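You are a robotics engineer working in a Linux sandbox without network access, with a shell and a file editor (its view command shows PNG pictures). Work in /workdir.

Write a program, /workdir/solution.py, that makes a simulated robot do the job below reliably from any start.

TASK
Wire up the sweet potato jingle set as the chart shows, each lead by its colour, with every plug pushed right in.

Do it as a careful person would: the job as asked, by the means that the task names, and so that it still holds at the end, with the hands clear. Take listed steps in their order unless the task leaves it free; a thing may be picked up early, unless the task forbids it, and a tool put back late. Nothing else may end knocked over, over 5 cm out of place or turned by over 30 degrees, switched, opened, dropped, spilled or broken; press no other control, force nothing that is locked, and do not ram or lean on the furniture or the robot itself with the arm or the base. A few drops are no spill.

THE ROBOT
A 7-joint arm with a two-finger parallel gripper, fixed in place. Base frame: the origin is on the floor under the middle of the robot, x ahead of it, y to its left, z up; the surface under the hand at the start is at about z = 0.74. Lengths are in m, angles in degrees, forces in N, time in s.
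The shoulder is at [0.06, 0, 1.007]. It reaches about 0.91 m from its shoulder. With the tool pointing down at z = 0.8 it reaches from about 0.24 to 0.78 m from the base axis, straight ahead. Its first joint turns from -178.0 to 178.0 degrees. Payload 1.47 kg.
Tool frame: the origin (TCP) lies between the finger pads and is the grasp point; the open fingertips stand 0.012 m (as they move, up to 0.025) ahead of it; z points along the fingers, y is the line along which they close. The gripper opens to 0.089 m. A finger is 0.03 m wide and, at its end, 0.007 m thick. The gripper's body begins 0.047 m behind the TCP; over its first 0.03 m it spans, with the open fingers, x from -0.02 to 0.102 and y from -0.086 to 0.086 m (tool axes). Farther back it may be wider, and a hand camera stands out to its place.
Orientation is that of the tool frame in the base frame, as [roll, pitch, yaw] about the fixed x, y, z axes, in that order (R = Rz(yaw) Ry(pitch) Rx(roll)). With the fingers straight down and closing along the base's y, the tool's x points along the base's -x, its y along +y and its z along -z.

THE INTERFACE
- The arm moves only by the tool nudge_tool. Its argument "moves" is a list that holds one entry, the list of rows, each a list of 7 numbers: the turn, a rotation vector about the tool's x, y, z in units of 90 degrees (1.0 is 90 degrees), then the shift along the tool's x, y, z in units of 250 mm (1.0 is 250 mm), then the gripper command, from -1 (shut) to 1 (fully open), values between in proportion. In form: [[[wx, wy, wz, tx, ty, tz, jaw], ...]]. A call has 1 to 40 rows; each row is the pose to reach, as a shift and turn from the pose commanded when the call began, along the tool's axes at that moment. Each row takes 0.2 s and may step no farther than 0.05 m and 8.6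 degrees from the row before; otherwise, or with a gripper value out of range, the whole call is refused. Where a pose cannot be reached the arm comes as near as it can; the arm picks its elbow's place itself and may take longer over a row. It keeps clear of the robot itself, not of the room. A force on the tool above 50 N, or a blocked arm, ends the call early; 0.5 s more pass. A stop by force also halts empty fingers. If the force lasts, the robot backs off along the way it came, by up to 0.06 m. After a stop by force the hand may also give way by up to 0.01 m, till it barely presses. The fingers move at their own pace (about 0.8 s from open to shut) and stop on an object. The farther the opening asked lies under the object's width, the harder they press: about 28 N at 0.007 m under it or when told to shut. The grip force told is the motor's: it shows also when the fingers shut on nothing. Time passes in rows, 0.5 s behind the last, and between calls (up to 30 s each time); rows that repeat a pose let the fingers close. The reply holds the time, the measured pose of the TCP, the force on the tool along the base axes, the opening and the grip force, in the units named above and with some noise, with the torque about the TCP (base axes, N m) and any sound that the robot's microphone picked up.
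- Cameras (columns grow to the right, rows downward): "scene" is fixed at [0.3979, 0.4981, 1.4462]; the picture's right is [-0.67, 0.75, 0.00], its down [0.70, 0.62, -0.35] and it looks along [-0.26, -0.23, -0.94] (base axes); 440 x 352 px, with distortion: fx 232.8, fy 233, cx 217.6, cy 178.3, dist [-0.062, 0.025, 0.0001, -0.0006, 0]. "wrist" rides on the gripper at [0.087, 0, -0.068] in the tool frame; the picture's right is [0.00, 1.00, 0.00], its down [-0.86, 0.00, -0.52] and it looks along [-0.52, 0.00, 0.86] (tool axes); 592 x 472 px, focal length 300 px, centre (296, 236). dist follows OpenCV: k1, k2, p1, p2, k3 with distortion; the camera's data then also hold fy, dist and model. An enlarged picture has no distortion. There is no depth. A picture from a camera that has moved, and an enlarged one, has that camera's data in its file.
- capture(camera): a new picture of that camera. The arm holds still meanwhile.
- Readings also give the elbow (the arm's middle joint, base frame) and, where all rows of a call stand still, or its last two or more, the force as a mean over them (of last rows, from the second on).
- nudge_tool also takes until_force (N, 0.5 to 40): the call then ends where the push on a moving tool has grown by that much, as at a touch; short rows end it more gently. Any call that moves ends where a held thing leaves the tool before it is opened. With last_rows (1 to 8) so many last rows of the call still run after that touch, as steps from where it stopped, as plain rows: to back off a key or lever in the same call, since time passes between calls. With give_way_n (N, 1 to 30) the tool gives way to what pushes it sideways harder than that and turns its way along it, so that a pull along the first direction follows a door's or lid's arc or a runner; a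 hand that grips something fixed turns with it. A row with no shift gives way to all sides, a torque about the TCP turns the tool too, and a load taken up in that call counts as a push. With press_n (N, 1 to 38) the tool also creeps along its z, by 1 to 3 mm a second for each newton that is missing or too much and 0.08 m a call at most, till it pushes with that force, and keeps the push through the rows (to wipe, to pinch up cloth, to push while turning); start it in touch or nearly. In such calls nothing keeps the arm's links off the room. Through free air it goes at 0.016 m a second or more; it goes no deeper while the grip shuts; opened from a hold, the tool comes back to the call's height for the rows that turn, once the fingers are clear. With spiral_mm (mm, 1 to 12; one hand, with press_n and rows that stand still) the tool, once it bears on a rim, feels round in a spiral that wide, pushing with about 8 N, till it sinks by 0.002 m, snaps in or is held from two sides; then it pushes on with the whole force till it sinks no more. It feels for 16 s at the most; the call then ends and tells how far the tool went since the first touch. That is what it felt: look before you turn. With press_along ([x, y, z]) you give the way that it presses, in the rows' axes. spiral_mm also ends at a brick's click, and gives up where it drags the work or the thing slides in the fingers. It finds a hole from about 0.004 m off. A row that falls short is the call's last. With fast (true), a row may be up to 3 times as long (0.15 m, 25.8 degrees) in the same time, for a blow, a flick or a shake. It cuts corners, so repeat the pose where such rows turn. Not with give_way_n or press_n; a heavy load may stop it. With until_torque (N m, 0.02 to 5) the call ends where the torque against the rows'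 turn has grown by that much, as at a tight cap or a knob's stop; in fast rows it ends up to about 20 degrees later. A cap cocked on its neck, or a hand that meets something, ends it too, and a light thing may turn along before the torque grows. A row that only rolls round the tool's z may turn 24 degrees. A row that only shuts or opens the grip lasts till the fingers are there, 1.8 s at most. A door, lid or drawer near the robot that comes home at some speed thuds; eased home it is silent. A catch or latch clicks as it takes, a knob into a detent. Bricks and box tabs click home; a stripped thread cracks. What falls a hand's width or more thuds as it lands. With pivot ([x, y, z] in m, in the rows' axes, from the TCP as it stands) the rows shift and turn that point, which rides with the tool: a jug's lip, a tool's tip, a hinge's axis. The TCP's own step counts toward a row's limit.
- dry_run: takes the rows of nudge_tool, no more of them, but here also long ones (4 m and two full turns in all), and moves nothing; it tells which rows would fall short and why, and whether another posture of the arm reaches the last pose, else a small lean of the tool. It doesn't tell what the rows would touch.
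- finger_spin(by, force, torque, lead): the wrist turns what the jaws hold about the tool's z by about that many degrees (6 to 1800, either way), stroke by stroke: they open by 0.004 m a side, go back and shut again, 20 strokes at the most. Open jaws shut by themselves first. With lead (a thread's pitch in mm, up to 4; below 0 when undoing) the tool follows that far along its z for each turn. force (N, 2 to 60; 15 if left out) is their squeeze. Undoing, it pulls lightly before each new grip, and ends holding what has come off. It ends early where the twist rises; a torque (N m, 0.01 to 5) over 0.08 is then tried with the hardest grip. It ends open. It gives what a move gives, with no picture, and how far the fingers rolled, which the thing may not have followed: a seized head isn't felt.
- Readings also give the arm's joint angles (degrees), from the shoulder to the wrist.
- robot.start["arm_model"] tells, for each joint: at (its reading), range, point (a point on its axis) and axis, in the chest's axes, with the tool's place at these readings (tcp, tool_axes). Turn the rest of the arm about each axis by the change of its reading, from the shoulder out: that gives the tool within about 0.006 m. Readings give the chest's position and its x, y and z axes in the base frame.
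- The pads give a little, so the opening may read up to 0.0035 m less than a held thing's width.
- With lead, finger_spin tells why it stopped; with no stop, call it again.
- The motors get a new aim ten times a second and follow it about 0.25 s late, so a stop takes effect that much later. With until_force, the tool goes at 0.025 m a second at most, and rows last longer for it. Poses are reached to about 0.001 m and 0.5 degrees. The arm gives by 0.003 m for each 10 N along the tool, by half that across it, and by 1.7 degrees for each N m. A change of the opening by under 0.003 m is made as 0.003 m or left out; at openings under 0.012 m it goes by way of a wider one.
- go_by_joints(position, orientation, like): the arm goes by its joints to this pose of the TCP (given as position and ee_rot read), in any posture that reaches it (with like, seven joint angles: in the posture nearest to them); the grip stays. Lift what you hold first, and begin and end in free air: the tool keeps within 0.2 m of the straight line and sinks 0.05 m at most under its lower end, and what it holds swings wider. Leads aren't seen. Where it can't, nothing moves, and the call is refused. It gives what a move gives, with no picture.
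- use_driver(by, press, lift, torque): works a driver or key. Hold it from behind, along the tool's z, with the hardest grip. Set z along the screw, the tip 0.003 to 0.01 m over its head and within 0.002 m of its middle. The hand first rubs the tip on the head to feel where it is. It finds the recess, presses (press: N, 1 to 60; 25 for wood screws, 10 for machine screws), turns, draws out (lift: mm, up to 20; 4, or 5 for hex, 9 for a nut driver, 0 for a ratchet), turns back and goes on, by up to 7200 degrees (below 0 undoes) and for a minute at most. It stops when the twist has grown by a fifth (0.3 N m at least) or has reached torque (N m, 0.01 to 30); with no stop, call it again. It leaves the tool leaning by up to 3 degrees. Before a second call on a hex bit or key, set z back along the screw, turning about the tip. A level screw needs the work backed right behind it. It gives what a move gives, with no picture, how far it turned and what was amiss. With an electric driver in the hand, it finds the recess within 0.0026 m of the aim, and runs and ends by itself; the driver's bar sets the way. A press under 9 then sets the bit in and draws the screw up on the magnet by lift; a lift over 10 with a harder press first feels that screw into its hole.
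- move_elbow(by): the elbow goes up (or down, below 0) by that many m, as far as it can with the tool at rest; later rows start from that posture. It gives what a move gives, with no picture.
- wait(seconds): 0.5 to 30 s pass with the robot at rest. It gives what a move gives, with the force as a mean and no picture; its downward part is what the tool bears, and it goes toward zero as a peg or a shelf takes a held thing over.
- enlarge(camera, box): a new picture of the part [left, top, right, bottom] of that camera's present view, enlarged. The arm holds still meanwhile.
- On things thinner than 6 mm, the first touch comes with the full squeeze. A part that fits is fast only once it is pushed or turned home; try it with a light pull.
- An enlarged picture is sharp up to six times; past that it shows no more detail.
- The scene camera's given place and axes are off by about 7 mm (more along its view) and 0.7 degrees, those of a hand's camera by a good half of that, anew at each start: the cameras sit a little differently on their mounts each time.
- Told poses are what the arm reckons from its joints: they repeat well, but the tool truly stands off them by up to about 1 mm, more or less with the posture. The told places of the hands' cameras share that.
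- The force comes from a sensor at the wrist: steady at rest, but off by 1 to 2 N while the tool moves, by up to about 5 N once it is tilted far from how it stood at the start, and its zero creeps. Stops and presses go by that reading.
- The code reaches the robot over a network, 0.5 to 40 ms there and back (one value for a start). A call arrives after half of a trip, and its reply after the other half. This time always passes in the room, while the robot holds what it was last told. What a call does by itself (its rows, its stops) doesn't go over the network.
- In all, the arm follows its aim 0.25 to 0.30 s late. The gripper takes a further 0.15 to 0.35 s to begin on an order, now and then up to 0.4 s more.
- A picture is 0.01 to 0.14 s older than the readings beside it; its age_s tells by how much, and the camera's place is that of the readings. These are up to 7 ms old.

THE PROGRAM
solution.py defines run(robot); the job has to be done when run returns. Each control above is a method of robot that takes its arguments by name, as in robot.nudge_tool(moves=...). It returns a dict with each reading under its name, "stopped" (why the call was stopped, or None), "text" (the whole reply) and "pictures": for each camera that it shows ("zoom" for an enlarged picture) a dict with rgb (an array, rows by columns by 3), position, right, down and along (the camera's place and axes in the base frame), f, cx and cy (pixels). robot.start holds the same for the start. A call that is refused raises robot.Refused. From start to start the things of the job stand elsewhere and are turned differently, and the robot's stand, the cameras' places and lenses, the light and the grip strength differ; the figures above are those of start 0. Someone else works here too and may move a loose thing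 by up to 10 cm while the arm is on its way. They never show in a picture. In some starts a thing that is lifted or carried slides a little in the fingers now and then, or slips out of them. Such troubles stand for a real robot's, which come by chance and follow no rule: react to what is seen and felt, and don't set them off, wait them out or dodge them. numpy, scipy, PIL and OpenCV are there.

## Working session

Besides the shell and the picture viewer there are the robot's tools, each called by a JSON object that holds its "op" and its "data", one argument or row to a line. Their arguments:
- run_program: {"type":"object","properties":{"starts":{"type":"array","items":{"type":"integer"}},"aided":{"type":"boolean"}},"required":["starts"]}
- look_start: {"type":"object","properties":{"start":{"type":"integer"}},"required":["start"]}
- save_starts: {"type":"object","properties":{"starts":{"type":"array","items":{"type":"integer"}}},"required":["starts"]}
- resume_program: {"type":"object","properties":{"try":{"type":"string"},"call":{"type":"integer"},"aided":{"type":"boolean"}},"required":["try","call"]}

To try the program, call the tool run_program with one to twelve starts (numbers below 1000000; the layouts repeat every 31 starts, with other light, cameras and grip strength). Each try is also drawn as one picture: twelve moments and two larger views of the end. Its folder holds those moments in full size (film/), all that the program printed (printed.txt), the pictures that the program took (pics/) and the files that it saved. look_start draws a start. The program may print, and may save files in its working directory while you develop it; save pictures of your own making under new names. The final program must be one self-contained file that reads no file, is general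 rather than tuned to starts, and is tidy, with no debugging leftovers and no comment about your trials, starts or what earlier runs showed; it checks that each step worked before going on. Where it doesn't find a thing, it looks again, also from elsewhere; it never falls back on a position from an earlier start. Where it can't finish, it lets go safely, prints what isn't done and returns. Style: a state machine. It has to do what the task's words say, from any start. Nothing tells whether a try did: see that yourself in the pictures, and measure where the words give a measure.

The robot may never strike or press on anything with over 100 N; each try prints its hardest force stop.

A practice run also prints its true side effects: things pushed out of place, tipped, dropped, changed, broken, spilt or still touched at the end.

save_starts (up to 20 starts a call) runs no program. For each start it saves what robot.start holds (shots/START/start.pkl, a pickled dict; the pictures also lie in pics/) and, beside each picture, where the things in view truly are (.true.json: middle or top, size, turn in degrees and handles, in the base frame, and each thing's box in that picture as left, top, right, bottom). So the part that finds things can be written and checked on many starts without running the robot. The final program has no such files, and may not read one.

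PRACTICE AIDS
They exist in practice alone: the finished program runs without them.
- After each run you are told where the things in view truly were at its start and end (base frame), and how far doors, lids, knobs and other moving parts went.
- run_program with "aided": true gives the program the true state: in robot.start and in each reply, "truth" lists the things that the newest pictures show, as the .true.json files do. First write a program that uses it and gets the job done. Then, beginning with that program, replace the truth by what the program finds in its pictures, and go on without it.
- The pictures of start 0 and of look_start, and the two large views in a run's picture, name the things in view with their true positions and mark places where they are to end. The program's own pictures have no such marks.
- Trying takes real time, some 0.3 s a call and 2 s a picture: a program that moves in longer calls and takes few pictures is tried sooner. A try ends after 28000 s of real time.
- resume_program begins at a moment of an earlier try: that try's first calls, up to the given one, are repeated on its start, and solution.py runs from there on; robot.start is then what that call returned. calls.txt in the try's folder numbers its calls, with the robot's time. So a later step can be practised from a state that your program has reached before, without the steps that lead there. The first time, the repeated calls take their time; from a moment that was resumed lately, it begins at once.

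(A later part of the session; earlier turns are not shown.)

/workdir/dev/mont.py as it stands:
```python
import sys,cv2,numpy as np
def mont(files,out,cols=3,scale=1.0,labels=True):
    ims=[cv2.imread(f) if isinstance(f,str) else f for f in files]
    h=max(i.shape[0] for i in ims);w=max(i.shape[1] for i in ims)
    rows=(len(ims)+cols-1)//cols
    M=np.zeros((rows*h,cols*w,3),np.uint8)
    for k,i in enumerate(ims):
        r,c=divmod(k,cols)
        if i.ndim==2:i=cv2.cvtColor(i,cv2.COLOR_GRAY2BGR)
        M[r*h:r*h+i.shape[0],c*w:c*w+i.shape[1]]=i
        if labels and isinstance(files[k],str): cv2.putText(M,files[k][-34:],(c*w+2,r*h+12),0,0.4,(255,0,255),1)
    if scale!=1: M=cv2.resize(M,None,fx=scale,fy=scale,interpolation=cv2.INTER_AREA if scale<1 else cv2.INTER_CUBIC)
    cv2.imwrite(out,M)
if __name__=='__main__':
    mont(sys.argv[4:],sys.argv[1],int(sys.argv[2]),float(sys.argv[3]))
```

View /tmp/m1.png

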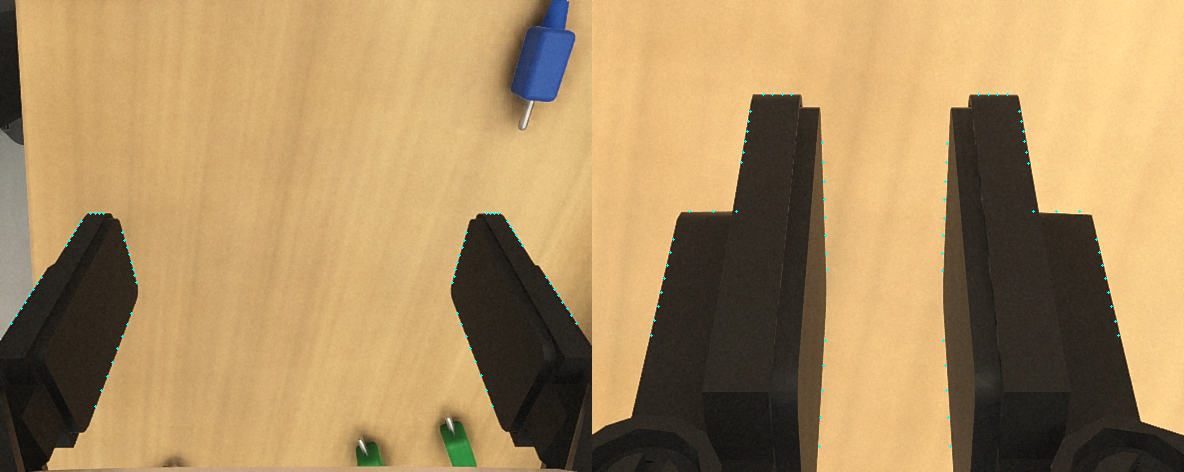

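```bash
cd /workdir && ls && cat src/10_common.py && ls dev src runs | head -100
```

```text
dev
pics
runs
shots
solution.py
src
start0
"""Wires up the jingle set: each lead goes from its unit to the player, as the chart shows.

Headings are in degrees about the vertical. The hand's heading is the way its camera looks, which
is also the way that a held plug points; its lean tips the fingers toward that heading.
"""
from dataclasses import dataclass

import cv2
import numpy as np
from scipy import ndimage
from scipy.optimize import least_squares
from scipy.spatial.transform import Rotation

UP = np.array([0.0, 0.0, 1.0])
TABLE_Z = 0.74
SOCKET_Z = TABLE_Z + 0.033
COLOURS = ("red", "green", "blue", "yellow")

FULL_OPENING = 0.0888
FINGER_TIP = 0.025
FINGER_HALF = 0.016
FINGER_THICK = 0.007
CAMERA_IN_TOOL = np.array([0.087, 0.0, -0.068])
CAMERA_TILT = 31.2

BODY_HALF = np.array([0.01375, 0.007, 0.007])
BODY_ROUND = 0.0025
SLEEVE_END = -0.024
PIN_LENGTH = {"red": 0.0095, "yellow": 0.0095, "green": 0.014, "blue": 0.014}
WOOD = np.array([205.0, 170.0, 115.0])


# ---------------------------------------------------------------- geometry

def way(heading):
    angle = np.radians(heading)
    return np.array([np.cos(angle), np.sin(angle), 0.0])


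def heading_of(vector):
    return float(np.degrees(np.arctan2(vector[1], vector[0])))


def wrap(angle):
    return (angle + 180.0) % 360.0 - 180.0


def at_height(point, z):
    return np.array([point[0], point[1], z])


def flat_distance(a, b):
    return float(np.hypot(a[0] - b[0], a[1] - b[1]))


def frame(heading, pitch=0.0, roll=0.0):
    """Axes (ahead, left, up) of a thing with that heading, its nose raised by pitch."""
    return Rotation.from_euler("ZYX", [heading, -pitch, roll], degrees=True).as_matrix()


def tool_axes(heading, lean=0.0):
    return frame(heading, lean) * np.array([-1.0, 1.0, -1.0])


def grid(*axes):
    return np.stack(np.meshgrid(*axes, indexing="ij"), -1).reshape(-1, len(axes)).astype(float)


# ---------------------------------------------------------------- pictures

def sample(image, uv, outside=np.nan):
    """Values of a float image at pixel places of any shape (..., 2)."""
    uv = np.asarray(uv, np.float32)
    flat = uv.reshape(-1, uv.shape[-2] if uv.ndim > 1 else 1, 2)
    values = cv2.remap(image, flat[..., 0], flat[..., 1], cv2.INTER_LINEAR,
                       borderMode=cv2.BORDER_CONSTANT, borderValue=(outside,) * 4)
    return values.reshape(uv.shape[:-1] + image.shape[2:])


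def ramp(value, low, high):
    return np.clip((value - low) / (high - low), 0.0, 1.0).astype(np.float32)


class View:
    """A picture with its camera. mount is the camera's error (mm, degrees) in its own axes."""

    def __init__(self, picture, mount=np.zeros(6), gain=np.ones(3)):
        self.rgb = picture["rgb"].astype(np.float32) * np.asarray(gain, np.float32)
        self.f = picture["f"]
        self.centre = np.array([picture["cx"], picture["cy"]]) - 0.5
        u, _, v = np.linalg.svd(np.column_stack([picture[k] for k in ("right", "down", "along")]))
        self.told = np.array(picture["position"], float), u @ v
        self.maps = {}
        self.set_mount(mount)

    def set_mount(self, mount):
        position, axes = self.told
        self.position = position + axes @ mount[:3] * 1e-3
        self.axes = axes @ Rotation.from_rotvec(mount[3:], degrees=True).as_matrix()

    def project(self, points):
        local = (np.asarray(points) - self.position) @ self.axes
        return local[..., :2] / np.maximum(local[..., 2:], 1e-3) * self.f + self.centre

    def rays(self, uv):
        flat = (np.asarray(uv, float) - self.centre) / self.f
        return np.concatenate([flat, np.ones_like(flat[..., :1])], -1) @ self.axes.T

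    def on_plane(self, uv, point, normal):
        rays = self.rays(uv)
        return self.position + rays * ((point - self.position) @ normal / (rays @ normal))[..., None]

    def on_level(self, uv, z):
        return self.on_plane(uv, UP * z, UP)

    def look_up(self, name, points, outside=np.nan):
        return sample(self.map(name), self.project(points), outside)

    def map(self, name):
        """How much each pixel looks like the named stuff, from 0 to 1."""
        if name not in self.maps:
            self.maps[name] = self._make_map(name)
        return self.maps[name]

    def _make_map(self, name):
        if name == "grey":
            return self.rgb.mean(2) / 255.0
        if name == "lead":
            return np.max([self.map(colour) for colour in COLOURS], 0)
        if name == "ink":
            log = np.log(cv2.GaussianBlur(self.map("grey"), (0, 0), 0.6) + 0.1)
            coarse = cv2.medianBlur(np.uint8(np.clip(self.map("grey") * 255, 0, 255)), 13)
            contrast = np.abs(log - np.log(coarse / np.float32(255) + 0.1)) * (1 - self.map("lead"))
            return ramp(cv2.GaussianBlur(contrast, (0, 0), 1.0), 0.06, 0.25)
        r, g, b = cv2.split(cv2.GaussianBlur(self.rgb, (0, 0), 0.7))
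        total = r + g + b + 20.0
        warm = (r - b) / total
        if name == "red":
            return ramp((r - np.maximum(g, b)) / total, 0.18, 0.38) * ramp((g - b) / total, 0.11, 0.07)
        if name == "green":
            return ramp((g - np.maximum(r, b)) / total, 0.02, 0.16)
        if name == "blue":
            return ramp((b - np.maximum(r, g)) / total, 0.02, 0.18) * ramp(b - r, 10, 30)
        if name == "yellow":
            return ramp((np.minimum(r, g) - b) / total, 0.14, 0.24)
        if name == "wood":
            return (ramp(warm, 0.11, 0.15) * ramp(total, 170, 230) * ramp((r - g) / total, 0.17, 0.13)
                    * (1 - self.map("lead")))
        if name == "white":
            return ramp(warm, 0.15, 0.11) * ramp(total, 220, 280) * (1 - self.map("lead"))
        if name == "black":
            return ramp(total, 260, 200) * ramp((r - g) / total, 0.13, 0.08)
        return ramp(total, 320, 260) * ramp((r - g) / total, 0.09, 0.14)  # brown


def wood_gain(picture):
    """Colour gains that give the table its usual colour, or None where no table shows."""
    rgb = picture["rgb"].reshape(-1, 3).astype(float)
    r, g, b = rgb.T
    wood = (r > g * 1.02) & (r < g * 1.45) & (g > b * 1.15) & (g < b * 2.0) & (r > 80)
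    return WOOD / np.median(rgb[wood], 0) if wood.mean() > 0.05 else None


def find_edges(inside, rgb, uv, normals, reach):
    """Offsets along the normals to where the inside map ends; NaN where no such edge is."""
    steps = np.arange(-reach - 3.0, reach + 3.01, 0.5)
    places = uv[:, None] + normals[:, None] * steps[:, None]
    profile = sample(inside, places)
    falls = (profile[:, :-1] >= 0.5) & (profile[:, 1:] < 0.5) & (np.abs(steps[:-1]) <= reach)
    nearest = np.argmin(np.where(falls, np.abs(steps[:-1] + 0.25), np.inf), 1)
    slope = (np.diff(np.nan_to_num(sample(rgb, places)), axis=1) ** 2).sum(2)
    weight = slope ** 2 * (np.abs(np.arange(len(steps) - 1) - nearest[:, None]) <= 5) + 1e-9
    offsets = (weight * (steps[:-1] + 0.25)).sum(1) / weight.sum(1)
    return np.where(falls.any(1) & np.isfinite(profile).all(1), offsets, np.nan)
dev:
ba.py
base.py
bp.py
fing.py
geo.py
geo2.py
mont.py
util.py

runs:
002_start1
004_start0
005_start0
006_start0
007_start0
008_start0
009_start0
009_start1
009_start2
009_start3
009_start4
009_start5
009_start6
009_start7
010_start0
010_start14
010_start15
010_start18
010_start2
010_start20
010_start27
010_start29
010_start30
010_start5
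010_start7
010_start9

src:
10_common.py
```

```bash
cd /workdir && cat dev/base.py dev/util.py dev/fing.py && cat solution.py | tail -80
```

```text
import numpy as np, cv2, pickle, time
from scipy.spatial.transform import Rotation as Rot
UP=np.array([0,0,1.])
def way(h): return np.array([np.cos(np.radians(h)),np.sin(np.radians(h)),0.])
def polar(r,a,z): return way(a)*r+UP*z
def tool_axes(heading, lean=0.0):
    l=np.radians(lean); f=way(heading)
    z=np.sin(l)*f-np.cos(l)*UP; x=np.cos(l)*f+np.sin(l)*UP
    return np.column_stack([x,np.cross(z,x),z])

class Arm:
    def __init__(s,robot):
        s.r=robot; s.last=robot.start; s.h=90; s.sync(); s.jaw=1.0 if s.last['width']>.08 else (-1. if s.last['gripper_force']>5 else s.last['width']/.0888*2-1); s.n=0
    def meas(s):
        return np.array(s.last['position']),Rot.from_euler('xyz',s.last['ee_rot'],degrees=True).as_matrix()
    def sync(s):
        s.p,s.R=s.meas()
        y=s.R[:,1]; h=np.degrees(np.arctan2(y[0],-y[1])); s.h+= (h-s.h+180)%360-180
        s.l=np.degrees(np.arctan2(s.R[2,0],-s.R[2,2]))
    def move(s,p=None,h=None,l=None,w=None,step=0.04,turn=8.0,hold=0,show=False,**kw):
        p=s.p if p is None else np.array(p,float); h=s.h if h is None else h; l=s.l if l is None else l
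        if w is not None: s.jaw=float(np.clip(w/.0888*2-1,-1,1))
        while True:
            n=max(1,int(np.ceil(max(np.linalg.norm(p-s.p)/step,np.hypot(h-s.h,l-s.l)/turn))))
            m=min(n,40-hold); rows=[]
            for k in range(1,m+1):
                pk=s.p+(p-s.p)*k/n; hk=s.h+(h-s.h)*k/n; lk=s.l+(l-s.l)*k/n; Rk=tool_axes(hk,lk)
                rows.append([*(Rot.from_matrix(s.R.T@Rk).as_rotvec(degrees=True)/90),*(s.R.T@(pk-s.p)/.25),s.jaw])
            if m==n: rows+= [rows[-1]]*hold
            t0=time.time()
            s.last=s.r.nudge_tool(moves=[[[float(x) for x in r] for r in rows]],**kw)
            s.p,s.h,s.l,s.R=pk,hk,lk,Rk
            mp,mR=s.meas()
            print('move',np.round(s.p,4),'err',np.round((mp-s.p)*1e3,1),np.round(Rot.from_matrix(s.R.T@mR).as_rotvec(degrees=True),2),'F',s.last['force'],'w',s.last['width'],s.last['gripper_force'],'q',[round(q) for q in s.last['joint angles']],s.last['stopped'],'t',s.last['t'],'real %.1f'%(time.time()-t0))
            if show or s.last['stopped']: print(' | '.join(x for x in s.last['text'].split('\n') if x.split(':')[0] not in('t','position','ee_rot','force','width','gripper_force','joint angles','elbow','chest position','chest axes')))
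            if s.last['stopped']:
                s.sync(); break
            if m==n: break
        return s.last
    def snap(s,name,cam='wrist',box=None):
        r=s.r.capture(camera=cam) if box is None else s.r.enlarge(camera=cam,box=[int(b) for b in box])
        pic=r['pictures'][cam if box is None else 'zoom']
        pic=dict(pic); pic['tcp']=s.meas(); pic['truth']=r.get('truth'); pic['text']=r['text']; pic['width']=s.last['width']; pic['keys']=list(r)
        pickle.dump(pic,open(name+'.pkl','wb'))
        cv2.imwrite(name+'.png',pic['rgb'][:,:,::-1])
        return pic
    def scene_zoom(s,name,p,size=.3):
        c=s.scene if hasattr(s,'scene') else s.r.capture(camera='scene')['pictures']['scene']; s.scene=c
        d=p-c['position']; z=d@c['along']; u=c['cx']+c['f']*(d@c['right'])/z; v=c['cy']+c['f']*(d@c['down'])/z; hw=max(37,c['f']*size/z/2)
        u=np.clip(u,hw,440-hw); v=np.clip(v,hw*.8,352-hw*.8)
        return s.snap(name,'scene',[u-hw,v-hw*.8,u+hw,v+hw*.8])
import glob,pickle,json,os,sys,numpy as np,cv2
sys.path.insert(0,'/workdir/dev')
from mont import mont
np.set_printoptions(precision=2,suppress=True,linewidth=200)
def lib(g,upto=99):
    for f in sorted(glob.glob('/workdir/src/[0-9]*.py')):
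        if int(os.path.basename(f)[:2])<=upto: exec(compile(open(f).read(),f,'exec'),g)
def pk(f): return pickle.load(open(f,'rb'))
def pic(f):
    f=f.rsplit('.',1)[0]; p=json.load(open(f+'.json')); p['rgb']=cv2.imread(f+'.png')[:,:,::-1].copy(); return p
from util import *
lib(globals(),10)
S=[0,2,5,7,9,14,15,18,20,27,29,30]
def edges(m,w):
    a,t,b,a1,a2,d,t2,z14,z88=m*1e-3; g=w/2; z=z88 if w>.05 else z14; out=[]
    for s in(-1,1):
        E=[((a,g+.003,z),(a,g+t-.001,z),(0,0,1),4),((a,g+t,z-.003),(a,g+t,z-.011),(0,1,0),6),
           ((.009,g,z-b),(-.010,g,z-b),(0,-1,0),8),((-a1,g,z-.006),(-a1,g,z-.03),(0,-1,0),8),
           ((a2,g+t2,z-d-.004),(a2,g+t2,z-d-.016),(0,1,0),8)]
        if w<.05: E.append(((a2,g+t+.0013,z-d),(a2,g+t2-.001,z-d),(0,0,1),3))
        for p,q,n,k in E:
            M=np.array([1,s,1]); p,q,n=p*M,q*M,n*M
            for u in np.linspace(0,1,k): out.append([p+(q-p)*u,q-p,n])
    return np.array(out)
D=[]
for s in S:
    g=wood_gain(pk(f'runs/010_start{s}/o2.pkl'))
    D.append([(View(p,gain=g),p) for p in [pk(f'runs/010_start{s}/{n}.pkl') for n in('f88','f14')]])
v,p=D[0][0]
cs=[];As=[]
for d in D:
    for v,p in d:
        o,R=p['tcp']; cs.append(R.T@(v.told[0]-o)); As.append(R.T@v.told[1])
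print(np.mean(cs,0)*1e3,np.std(cs,0)*1e3,np.degrees(np.arcsin(np.mean(As,0)[0,2])),np.degrees(np.std(As,0)).max())
C=np.mean(cs,0); A=np.mean(As,0)
def world(v,P):
    R=v.told[1]@A.T; return v.told[0]+(P-C)@R.T
m0=np.array([16,6.5,1.5,14.5,11,15,11,25,13.]); x=np.r_[m0,np.zeros(6*len(S))]
for reach in(40,20,8,4,3):
    obs=[]
    for i,d in enumerate(D):
        for v,p in d:
            v.set_mount(x[9+6*i:15+6*i]); E=edges(x[:9],p['width']); uv=v.project(world(v,E[:,0])); t=v.project(world(v,E[:,0]+E[:,1]*.01))-uv
            n=t[:,::-1]*[1,-1]/np.linalg.norm(t,axis=1)[:,None]; n*=np.sign(((v.project(world(v,E[:,0]+E[:,2]*.001))-uv)*n).sum(1))[:,None]
            off=find_edges(ramp(cv2.GaussianBlur(v.rgb.max(2),(0,0),.7),120,70),v.rgb,uv,n,reach); ok=np.isfinite(off)
            if reach==40 and p['width']<.05: continue
            obs.append((i,v,p['width'],ok,(uv+n*off[:,None])[ok],n[ok]))
    def res(x):
        r=[]; EE={}
        for i,v,w,ok,uv,n in obs:
            if w not in EE: EE[w]=edges(x[:9],w)[:,0]
            v.set_mount(x[9+6*i:15+6*i]); r.append(((v.project(world(v,EE[w][ok]))-uv)*n).sum(1)*300/v.f/.15)
        return np.concatenate(r+[x[9:]/np.tile([2.5]*3+[.3]*3,len(S)),[(x[7]-25)/.5,(x[0]-16)/.5]])
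    r=least_squares(res,x,loss='soft_l1',max_nfev=15); x=r.x; print(reach,x[:9],np.median(abs(r.fun))*.15,len(r.fun))
print(x[9:].reshape(-1,6)); print(x[9:].reshape(-1,6).mean(0),x[9:].reshape(-1,6).std(0))
ims=[]
for i,v,w,ok,uv,n in obs[:4]:
    im=np.clip(v.rgb[:,:,::-1]*1.3,0,255).astype(np.uint8).copy()
    for q in v.project(world(v,edges(x[:9],w)[:,0])): cv2.circle(im,tuple(int(round(a)) for a in q),1,(255,255,0),-1)
    ims.append(im)
mont(ims[:2],'/tmp/m1.png',2)
import numpy as np, cv2, pickle, time
from scipy.spatial.transform import Rotation as Rot
UP=np.array([0,0,1.])
def way(h): return np.array([np.cos(np.radians(h)),np.sin(np.radians(h)),0.])
def polar(r,a,z): return way(a)*r+UP*z
def tool_axes(heading, lean=0.0):
    l=np.radians(lean); f=way(heading)
    z=np.sin(l)*f-np.cos(l)*UP; x=np.cos(l)*f+np.sin(l)*UP
    return np.column_stack([x,np.cross(z,x),z])

class Arm:
    def __init__(s,robot):
        s.r=robot; s.last=robot.start; s.h=90; s.sync(); s.jaw=1.0 if s.last['width']>.08 else (-1. if s.last['gripper_force']>5 else s.last['width']/.0888*2-1); s.n=0
    def meas(s):
        return np.array(s.last['position']),Rot.from_euler('xyz',s.last['ee_rot'],degrees=True).as_matrix()
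    def sync(s):
        s.p,s.R=s.meas()
        y=s.R[:,1]; h=np.degrees(np.arctan2(y[0],-y[1])); s.h+= (h-s.h+180)%360-180
        s.l=np.degrees(np.arctan2(s.R[2,0],-s.R[2,2]))
    def move(s,p=None,h=None,l=None,w=None,step=0.04,turn=8.0,hold=0,show=False,**kw):
        p=s.p if p is None else np.array(p,float); h=s.h if h is None else h; l=s.l if l is None else l
        if w is not None: s.jaw=float(np.clip(w/.0888*2-1,-1,1))
        while True:
            n=max(1,int(np.ceil(max(np.linalg.norm(p-s.p)/step,np.hypot(h-s.h,l-s.l)/turn))))
            m=min(n,40-hold); rows=[]
            for k in range(1,m+1):
                pk=s.p+(p-s.p)*k/n; hk=s.h+(h-s.h)*k/n; lk=s.l+(l-s.l)*k/n; Rk=tool_axes(hk,lk)
                rows.append([*(Rot.from_matrix(s.R.T@Rk).as_rotvec(degrees=True)/90),*(s.R.T@(pk-s.p)/.25),s.jaw])
            if m==n: rows+= [rows[-1]]*hold
            t0=time.time()
            s.last=s.r.nudge_tool(moves=[[[float(x) for x in r] for r in rows]],**kw)
            s.p,s.h,s.l,s.R=pk,hk,lk,Rk
            mp,mR=s.meas()
            print('move',np.round(s.p,4),'err',np.round((mp-s.p)*1e3,1),np.round(Rot.from_matrix(s.R.T@mR).as_rotvec(degrees=True),2),'F',s.last['force'],'w',s.last['width'],s.last['gripper_force'],'q',[round(q) for q in s.last['joint angles']],s.last['stopped'],'t',s.last['t'],'real %.1f'%(time.time()-t0))
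            if show or s.last['stopped']: print(' | '.join(x for x in s.last['text'].split('\n') if x.split(':')[0] not in('t','position','ee_rot','force','width','gripper_force','joint angles','elbow','chest position','chest axes')))
            if s.last['stopped']:
                s.sync(); break
            if m==n: break
        return s.last
    def snap(s,name,cam='wrist',box=None):
        r=s.r.capture(camera=cam) if box is None else s.r.enlarge(camera=cam,box=[int(b) for b in box])
        pic=r['pictures'][cam if box is None else 'zoom']
        pic=dict(pic); pic['tcp']=s.meas(); pic['truth']=r.get('truth'); pic['text']=r['text']; pic['width']=s.last['width']; pic['keys']=list(r)
        pickle.dump(pic,open(name+'.pkl','wb'))
        cv2.imwrite(name+'.png',pic['rgb'][:,:,::-1])
        return pic
    def scene_zoom(s,name,p,size=.3):
        c=s.scene if hasattr(s,'scene') else s.r.capture(camera='scene')['pictures']['scene']; s.scene=c
        d=p-c['position']; z=d@c['along']; u=c['cx']+c['f']*(d@c['right'])/z; v=c['cy']+c['f']*(d@c['down'])/z; hw=max(37,c['f']*size/z/2)
        u=np.clip(u,hw,440-hw); v=np.clip(v,hw*.8,352-hw*.8)
        return s.snap(name,'scene',[u-hw,v-hw*.8,u+hw,v+hw*.8])
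import builtins
def print(*a): builtins.print(*a,file=open('log.txt','a'))
def run(robot):
    a=Arm(robot)
    az=np.degrees(np.arctan2(a.p[1],a.p[0]))
    a.move(polar(.46,az,1.14),az,22,hold=1)
    p=a.snap('o1')
    c=np.mean([t['centre'] for t in p['truth'] if 'plug' in t['name']],0); az=np.degrees(np.arctan2(c[1],c[0]))
    a.move(polar(.46,az,1.14),az,22,hold=1)
    a.snap('o2'); a.snap('o2l',box=[0,20,340,292]); a.snap('o2r',box=[252,20,592,292])
    a.move(polar(np.hypot(*c[:2])-.03,az+8,.83),az+90,10,hold=1)
    a.snap('f88',box=[86,136,506,472])
    a.move(w=.014,hold=5)
    a.snap('f14',box=[216,240,376,368])
    a.move(polar(.42,az+5,1.03),az+180-30,-24,w=.0888,hold=1); a.snap('ur')
    a.move(polar(.42,az+8,1.03),az+180-5,-24,hold=1); a.snap('uc')
    a.move(polar(.46,az+28,1.03),az+180+5,-24,hold=1); a.snap('ul')
```

View /workdir/start0/pics/000_scene.png

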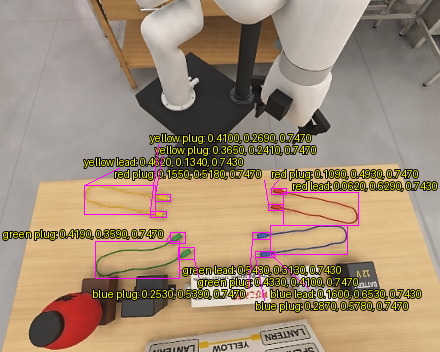

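```bash
cd /workdir && python3 dev/mont.py /tmp/m1.png 3 1 runs/010_start0/{o2,o2l,o2r,ur,uc,ul}.png && python3 dev/mont.py /tmp/m2.png 4 0.75 runs/010_start{2,5,7,9,14,15,18,20,27,29,30,0}/o2.png; ls runs/006_start0 runs/008_start0; cat shots/0/pics/000_scene.true.json | head -60
```

```text
runs/006_start0:
calls.txt
down.pkl
down.png
film
film.png
grip.pkl
grip.png
hover.pkl
hover.png
hoverz.pkl
hoverz.png
lift.pkl
lift.png
pics
pre.pkl
pre.png
prew.pkl
prew.png
printed.txt
s1.pkl
s1.png
s2.pkl
s2.png
s3.pkl
s3.png
solution.py
top.pkl
top.png

runs/008_start0:
al.pkl
al.png
calls.txt
film
film.png
in.pkl
in.png
out.pkl
out.png
pics
printed.txt
solution.py
{"time_s": 0.0, "things": [{"name": "red lead", "centre": [0.062, 0.629, 0.743], "corners": [[0.099, 0.512, 0.747], [0.144, 0.537, 0.747], [0.027, 0.729, 0.742], [-0.003, 0.71, 0.742]], "top_z": 0.747, "box": [283, 192, 358, 225]}, {"name": "red plug", "centre": [0.109, 0.493, 0.747], "size": [0.014, 0.014, 0.048], "yaw": -151.0, "tilt": 90, "foot_top_z": [0.74, 0.754], "box": [271, 188, 286, 194]}, {"name": "red plug", "centre": [0.155, 0.518, 0.747], "size": [0.014, 0.014, 0.048], "yaw": -151.0, "tilt": 90, "foot_top_z": [0.74, 0.754], "box": [268, 204, 283, 210]}, {"name": "green lead", "centre": [0.548, 0.313, 0.743], "corners": [[0.442, 0.353, 0.747], [0.618, 0.235, 0.742], [0.64, 0.269, 0.742], [0.456, 0.403, 0.747]], "top_z": 0.747, "box": [95, 241, 179, 278]}, {"name": "green plug", "centre": [0.419, 0.359, 0.747], "size": [0.014, 0.014, 0.052], "yaw": 75.0, "tilt": 90, "foot_top_z": [0.74, 0.754], "box": [170, 232, 185, 243]}, {"name": "green plug", "centre": [0.433, 0.41, 0.747], "size": [0.014, 0.014, 0.052], "yaw": 75.0, "tilt": 90, "foot_top_z": [0.74, 0.754], "box": [178, 247, 194, 259]}, {"name": "blue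 lead", "centre": [0.16, 0.653, 0.743], "corners": [[0.071, 0.711, 0.742], [0.235, 0.555, 0.747], [0.268, 0.594, 0.747], [0.093, 0.736, 0.742]], "top_z": 0.747, "box": [270, 225, 347, 254]}, {"name": "blue plug", "centre": [0.253, 0.539, 0.747], "size": [0.014, 0.014, 0.052], "yaw": -131.0, "tilt": 90, "foot_top_z": [0.74, 0.754], "box": [252, 232, 270, 239]}, {"name": "blue plug", "centre": [0.287, 0.578, 0.747], "size": [0.014, 0.014, 0.052], "yaw": -131.0, "tilt": 90, "foot_top_z": [0.74, 0.754], "box": [255, 251, 274, 257]}, {"name": "yellow lead", "centre": [0.462, 0.134, 0.743], "corners": [[0.497, 0.04, 0.742], [0.53, 0.057, 0.742], [0.421, 0.25, 0.747], [0.377, 0.223, 0.747]], "top_z": 0.747, "box": [84, 185, 155, 214]}, {"name": "yellow plug", "centre": [0.365, 0.241, 0.747], "size": [0.014, 0.014, 0.048], "yaw": 32.0, "tilt": 90, "foot_top_z": [0.74, 0.754], "box": [155, 194, 170, 201]}, {"name": "yellow plug", "centre": [0.41, 0.269, 0.747], "size": [0.014, 0.014, 0.048], "yaw": 32.0, "tilt": 90, "foot_top_z": [0.74, 0.754], "box": [150, 211, 166, 217]}]}
```

View /tmp/m1.png

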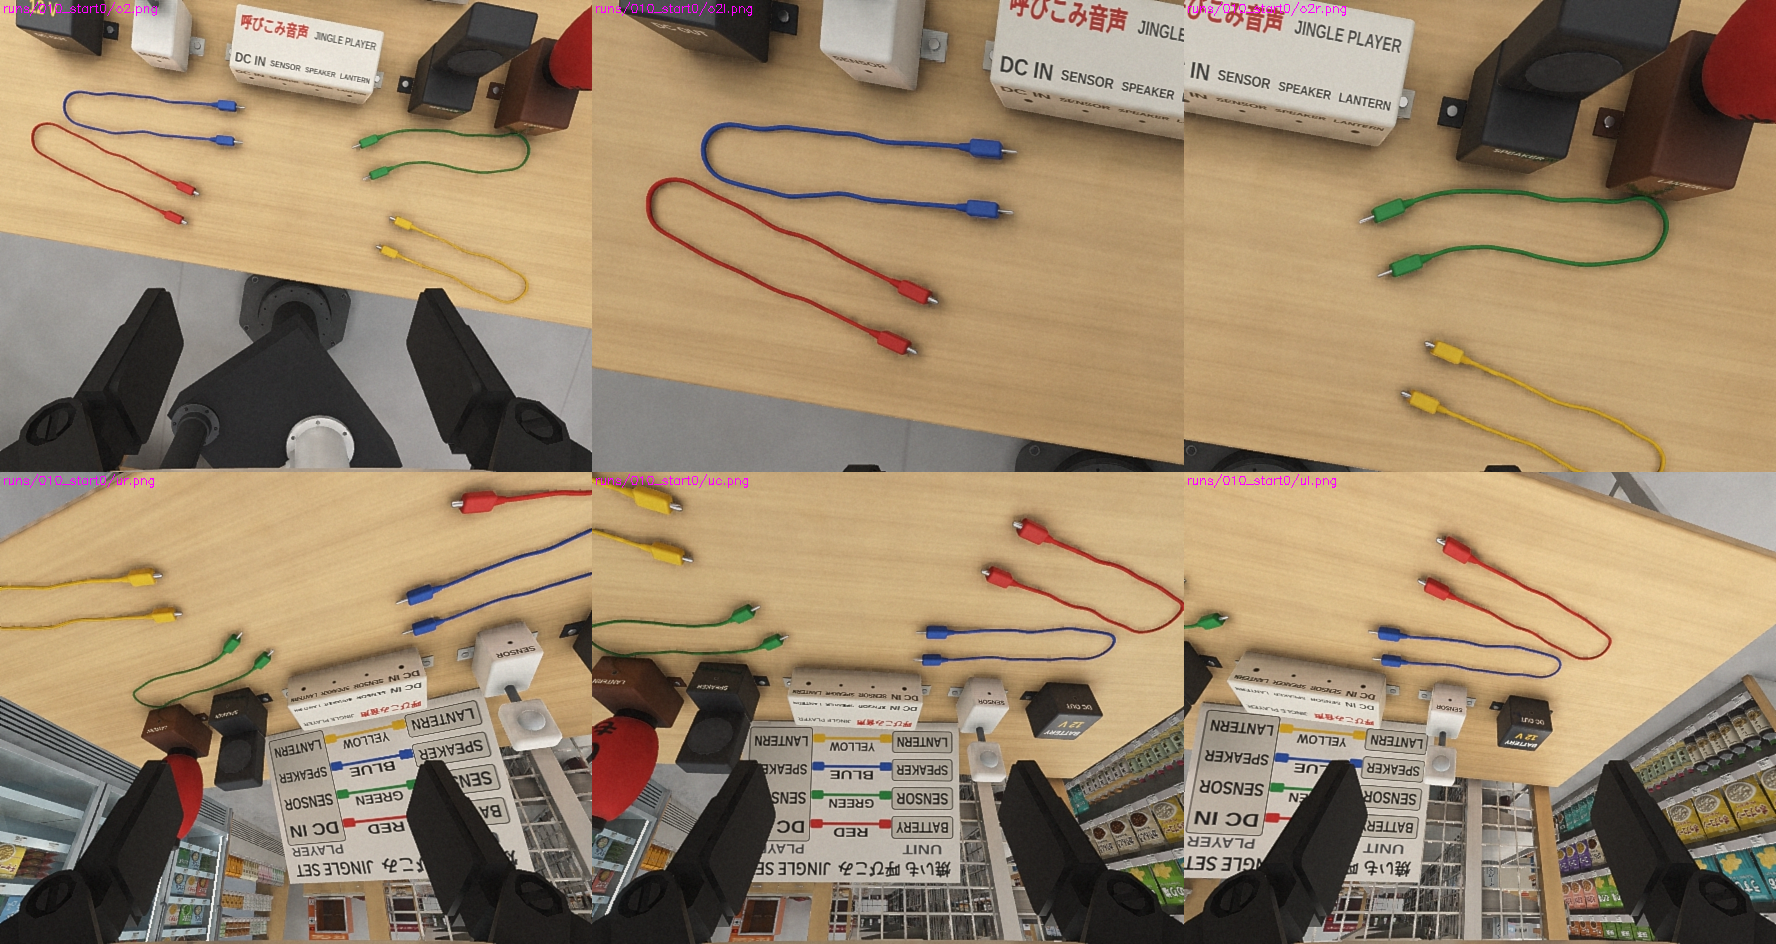

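View /tmp/m2.png

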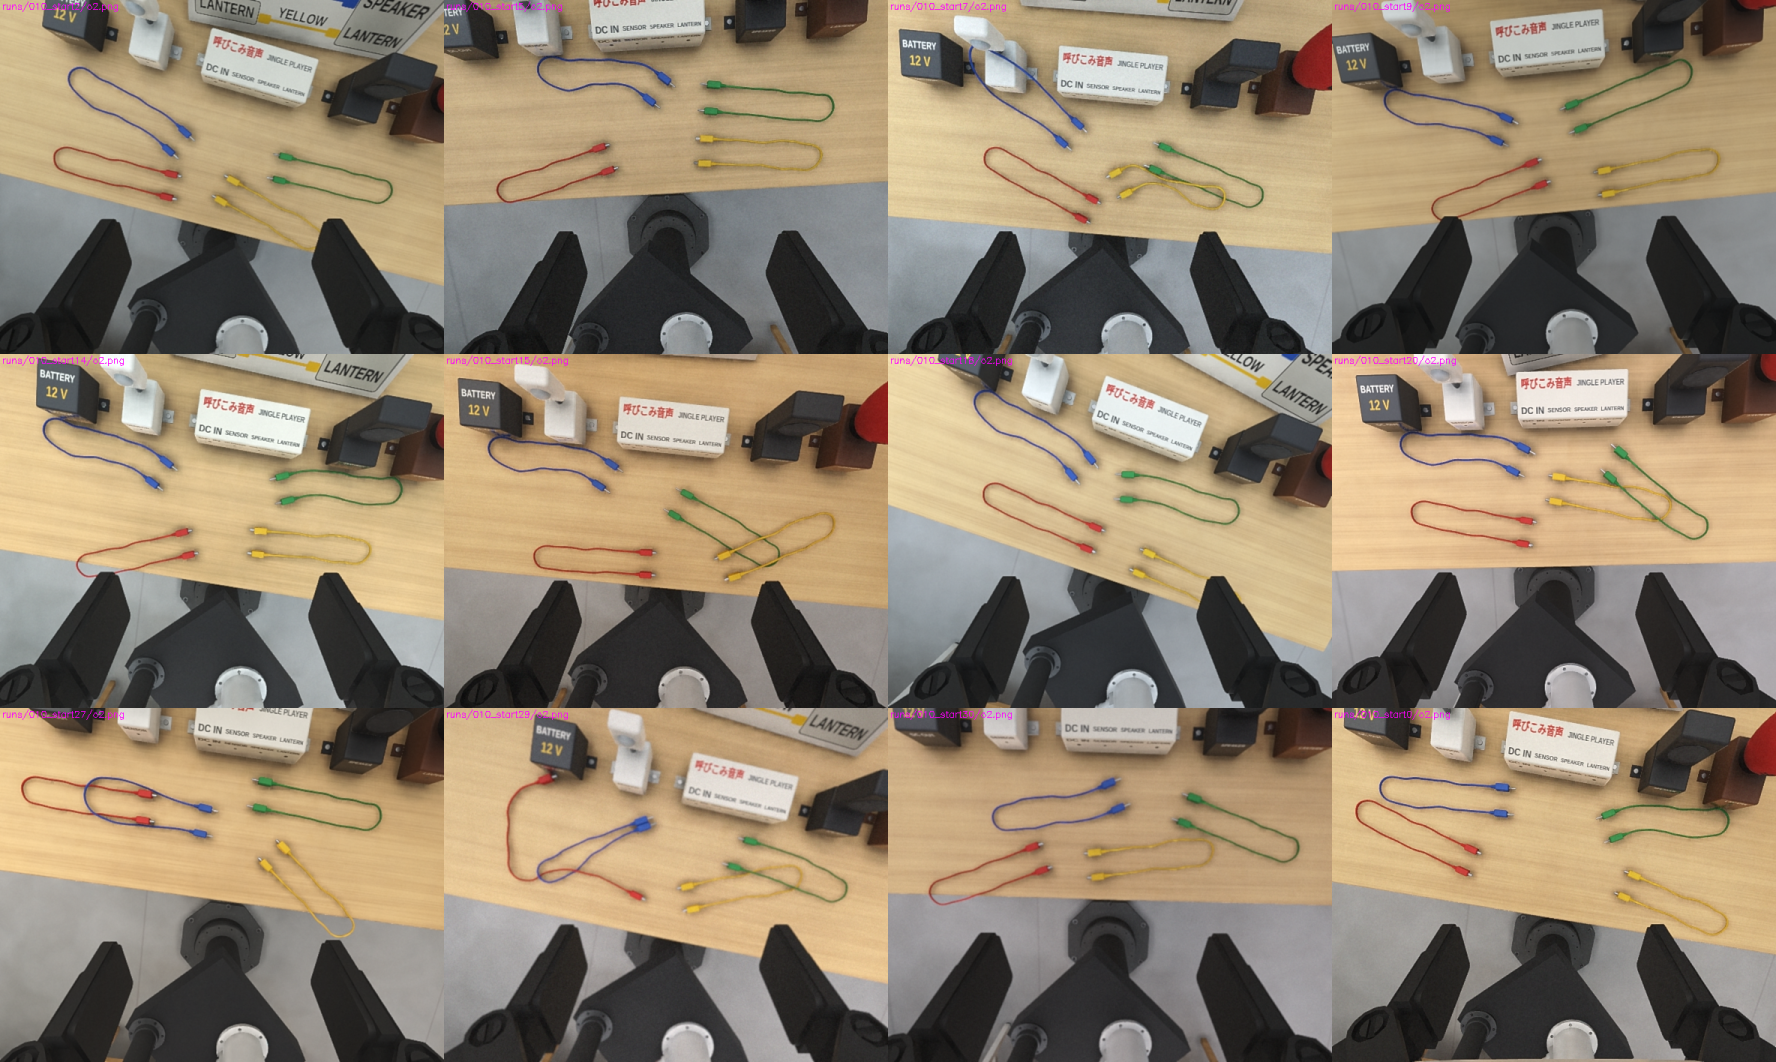

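```bash
cd /workdir && python3 dev/mont.py /tmp/m1.png 4 0.75 runs/006_start0/{top,hover,hoverz,down,grip,lift,pre,prew}.png runs/008_start0/{al,in,out}.png; ls runs/004_start0 runs/005_start0 | grep png | tr '\n' ' '; python3 dev/mont.py /tmp/m2.png 4 0.75 $(ls runs/005_start0/*.png | grep -v film | head -12)
```

```text
batt.png battz.png film.png front.png lant.png lantz.png over.png overz.png overz2.png player.png playerz.png sc.png sensor.png sensorz.png spk.png spkz.png battA.png battAz.png battB.png battBz.png film.png fing00.png fing14.png fing20.png fing30.png fing60.png fing88.png fingz14.png fingz30.png lantA.png lantAz.png lantB.png lantBz.png playerA.png playerAz.png playerB.png playerBz.png prof0.png prof1.png prof2.png sensorA.png sensorAz.png sensorB.png sensorBz.png spkA.png spkAz.png spkB.png spkBz.png survey.png 
```

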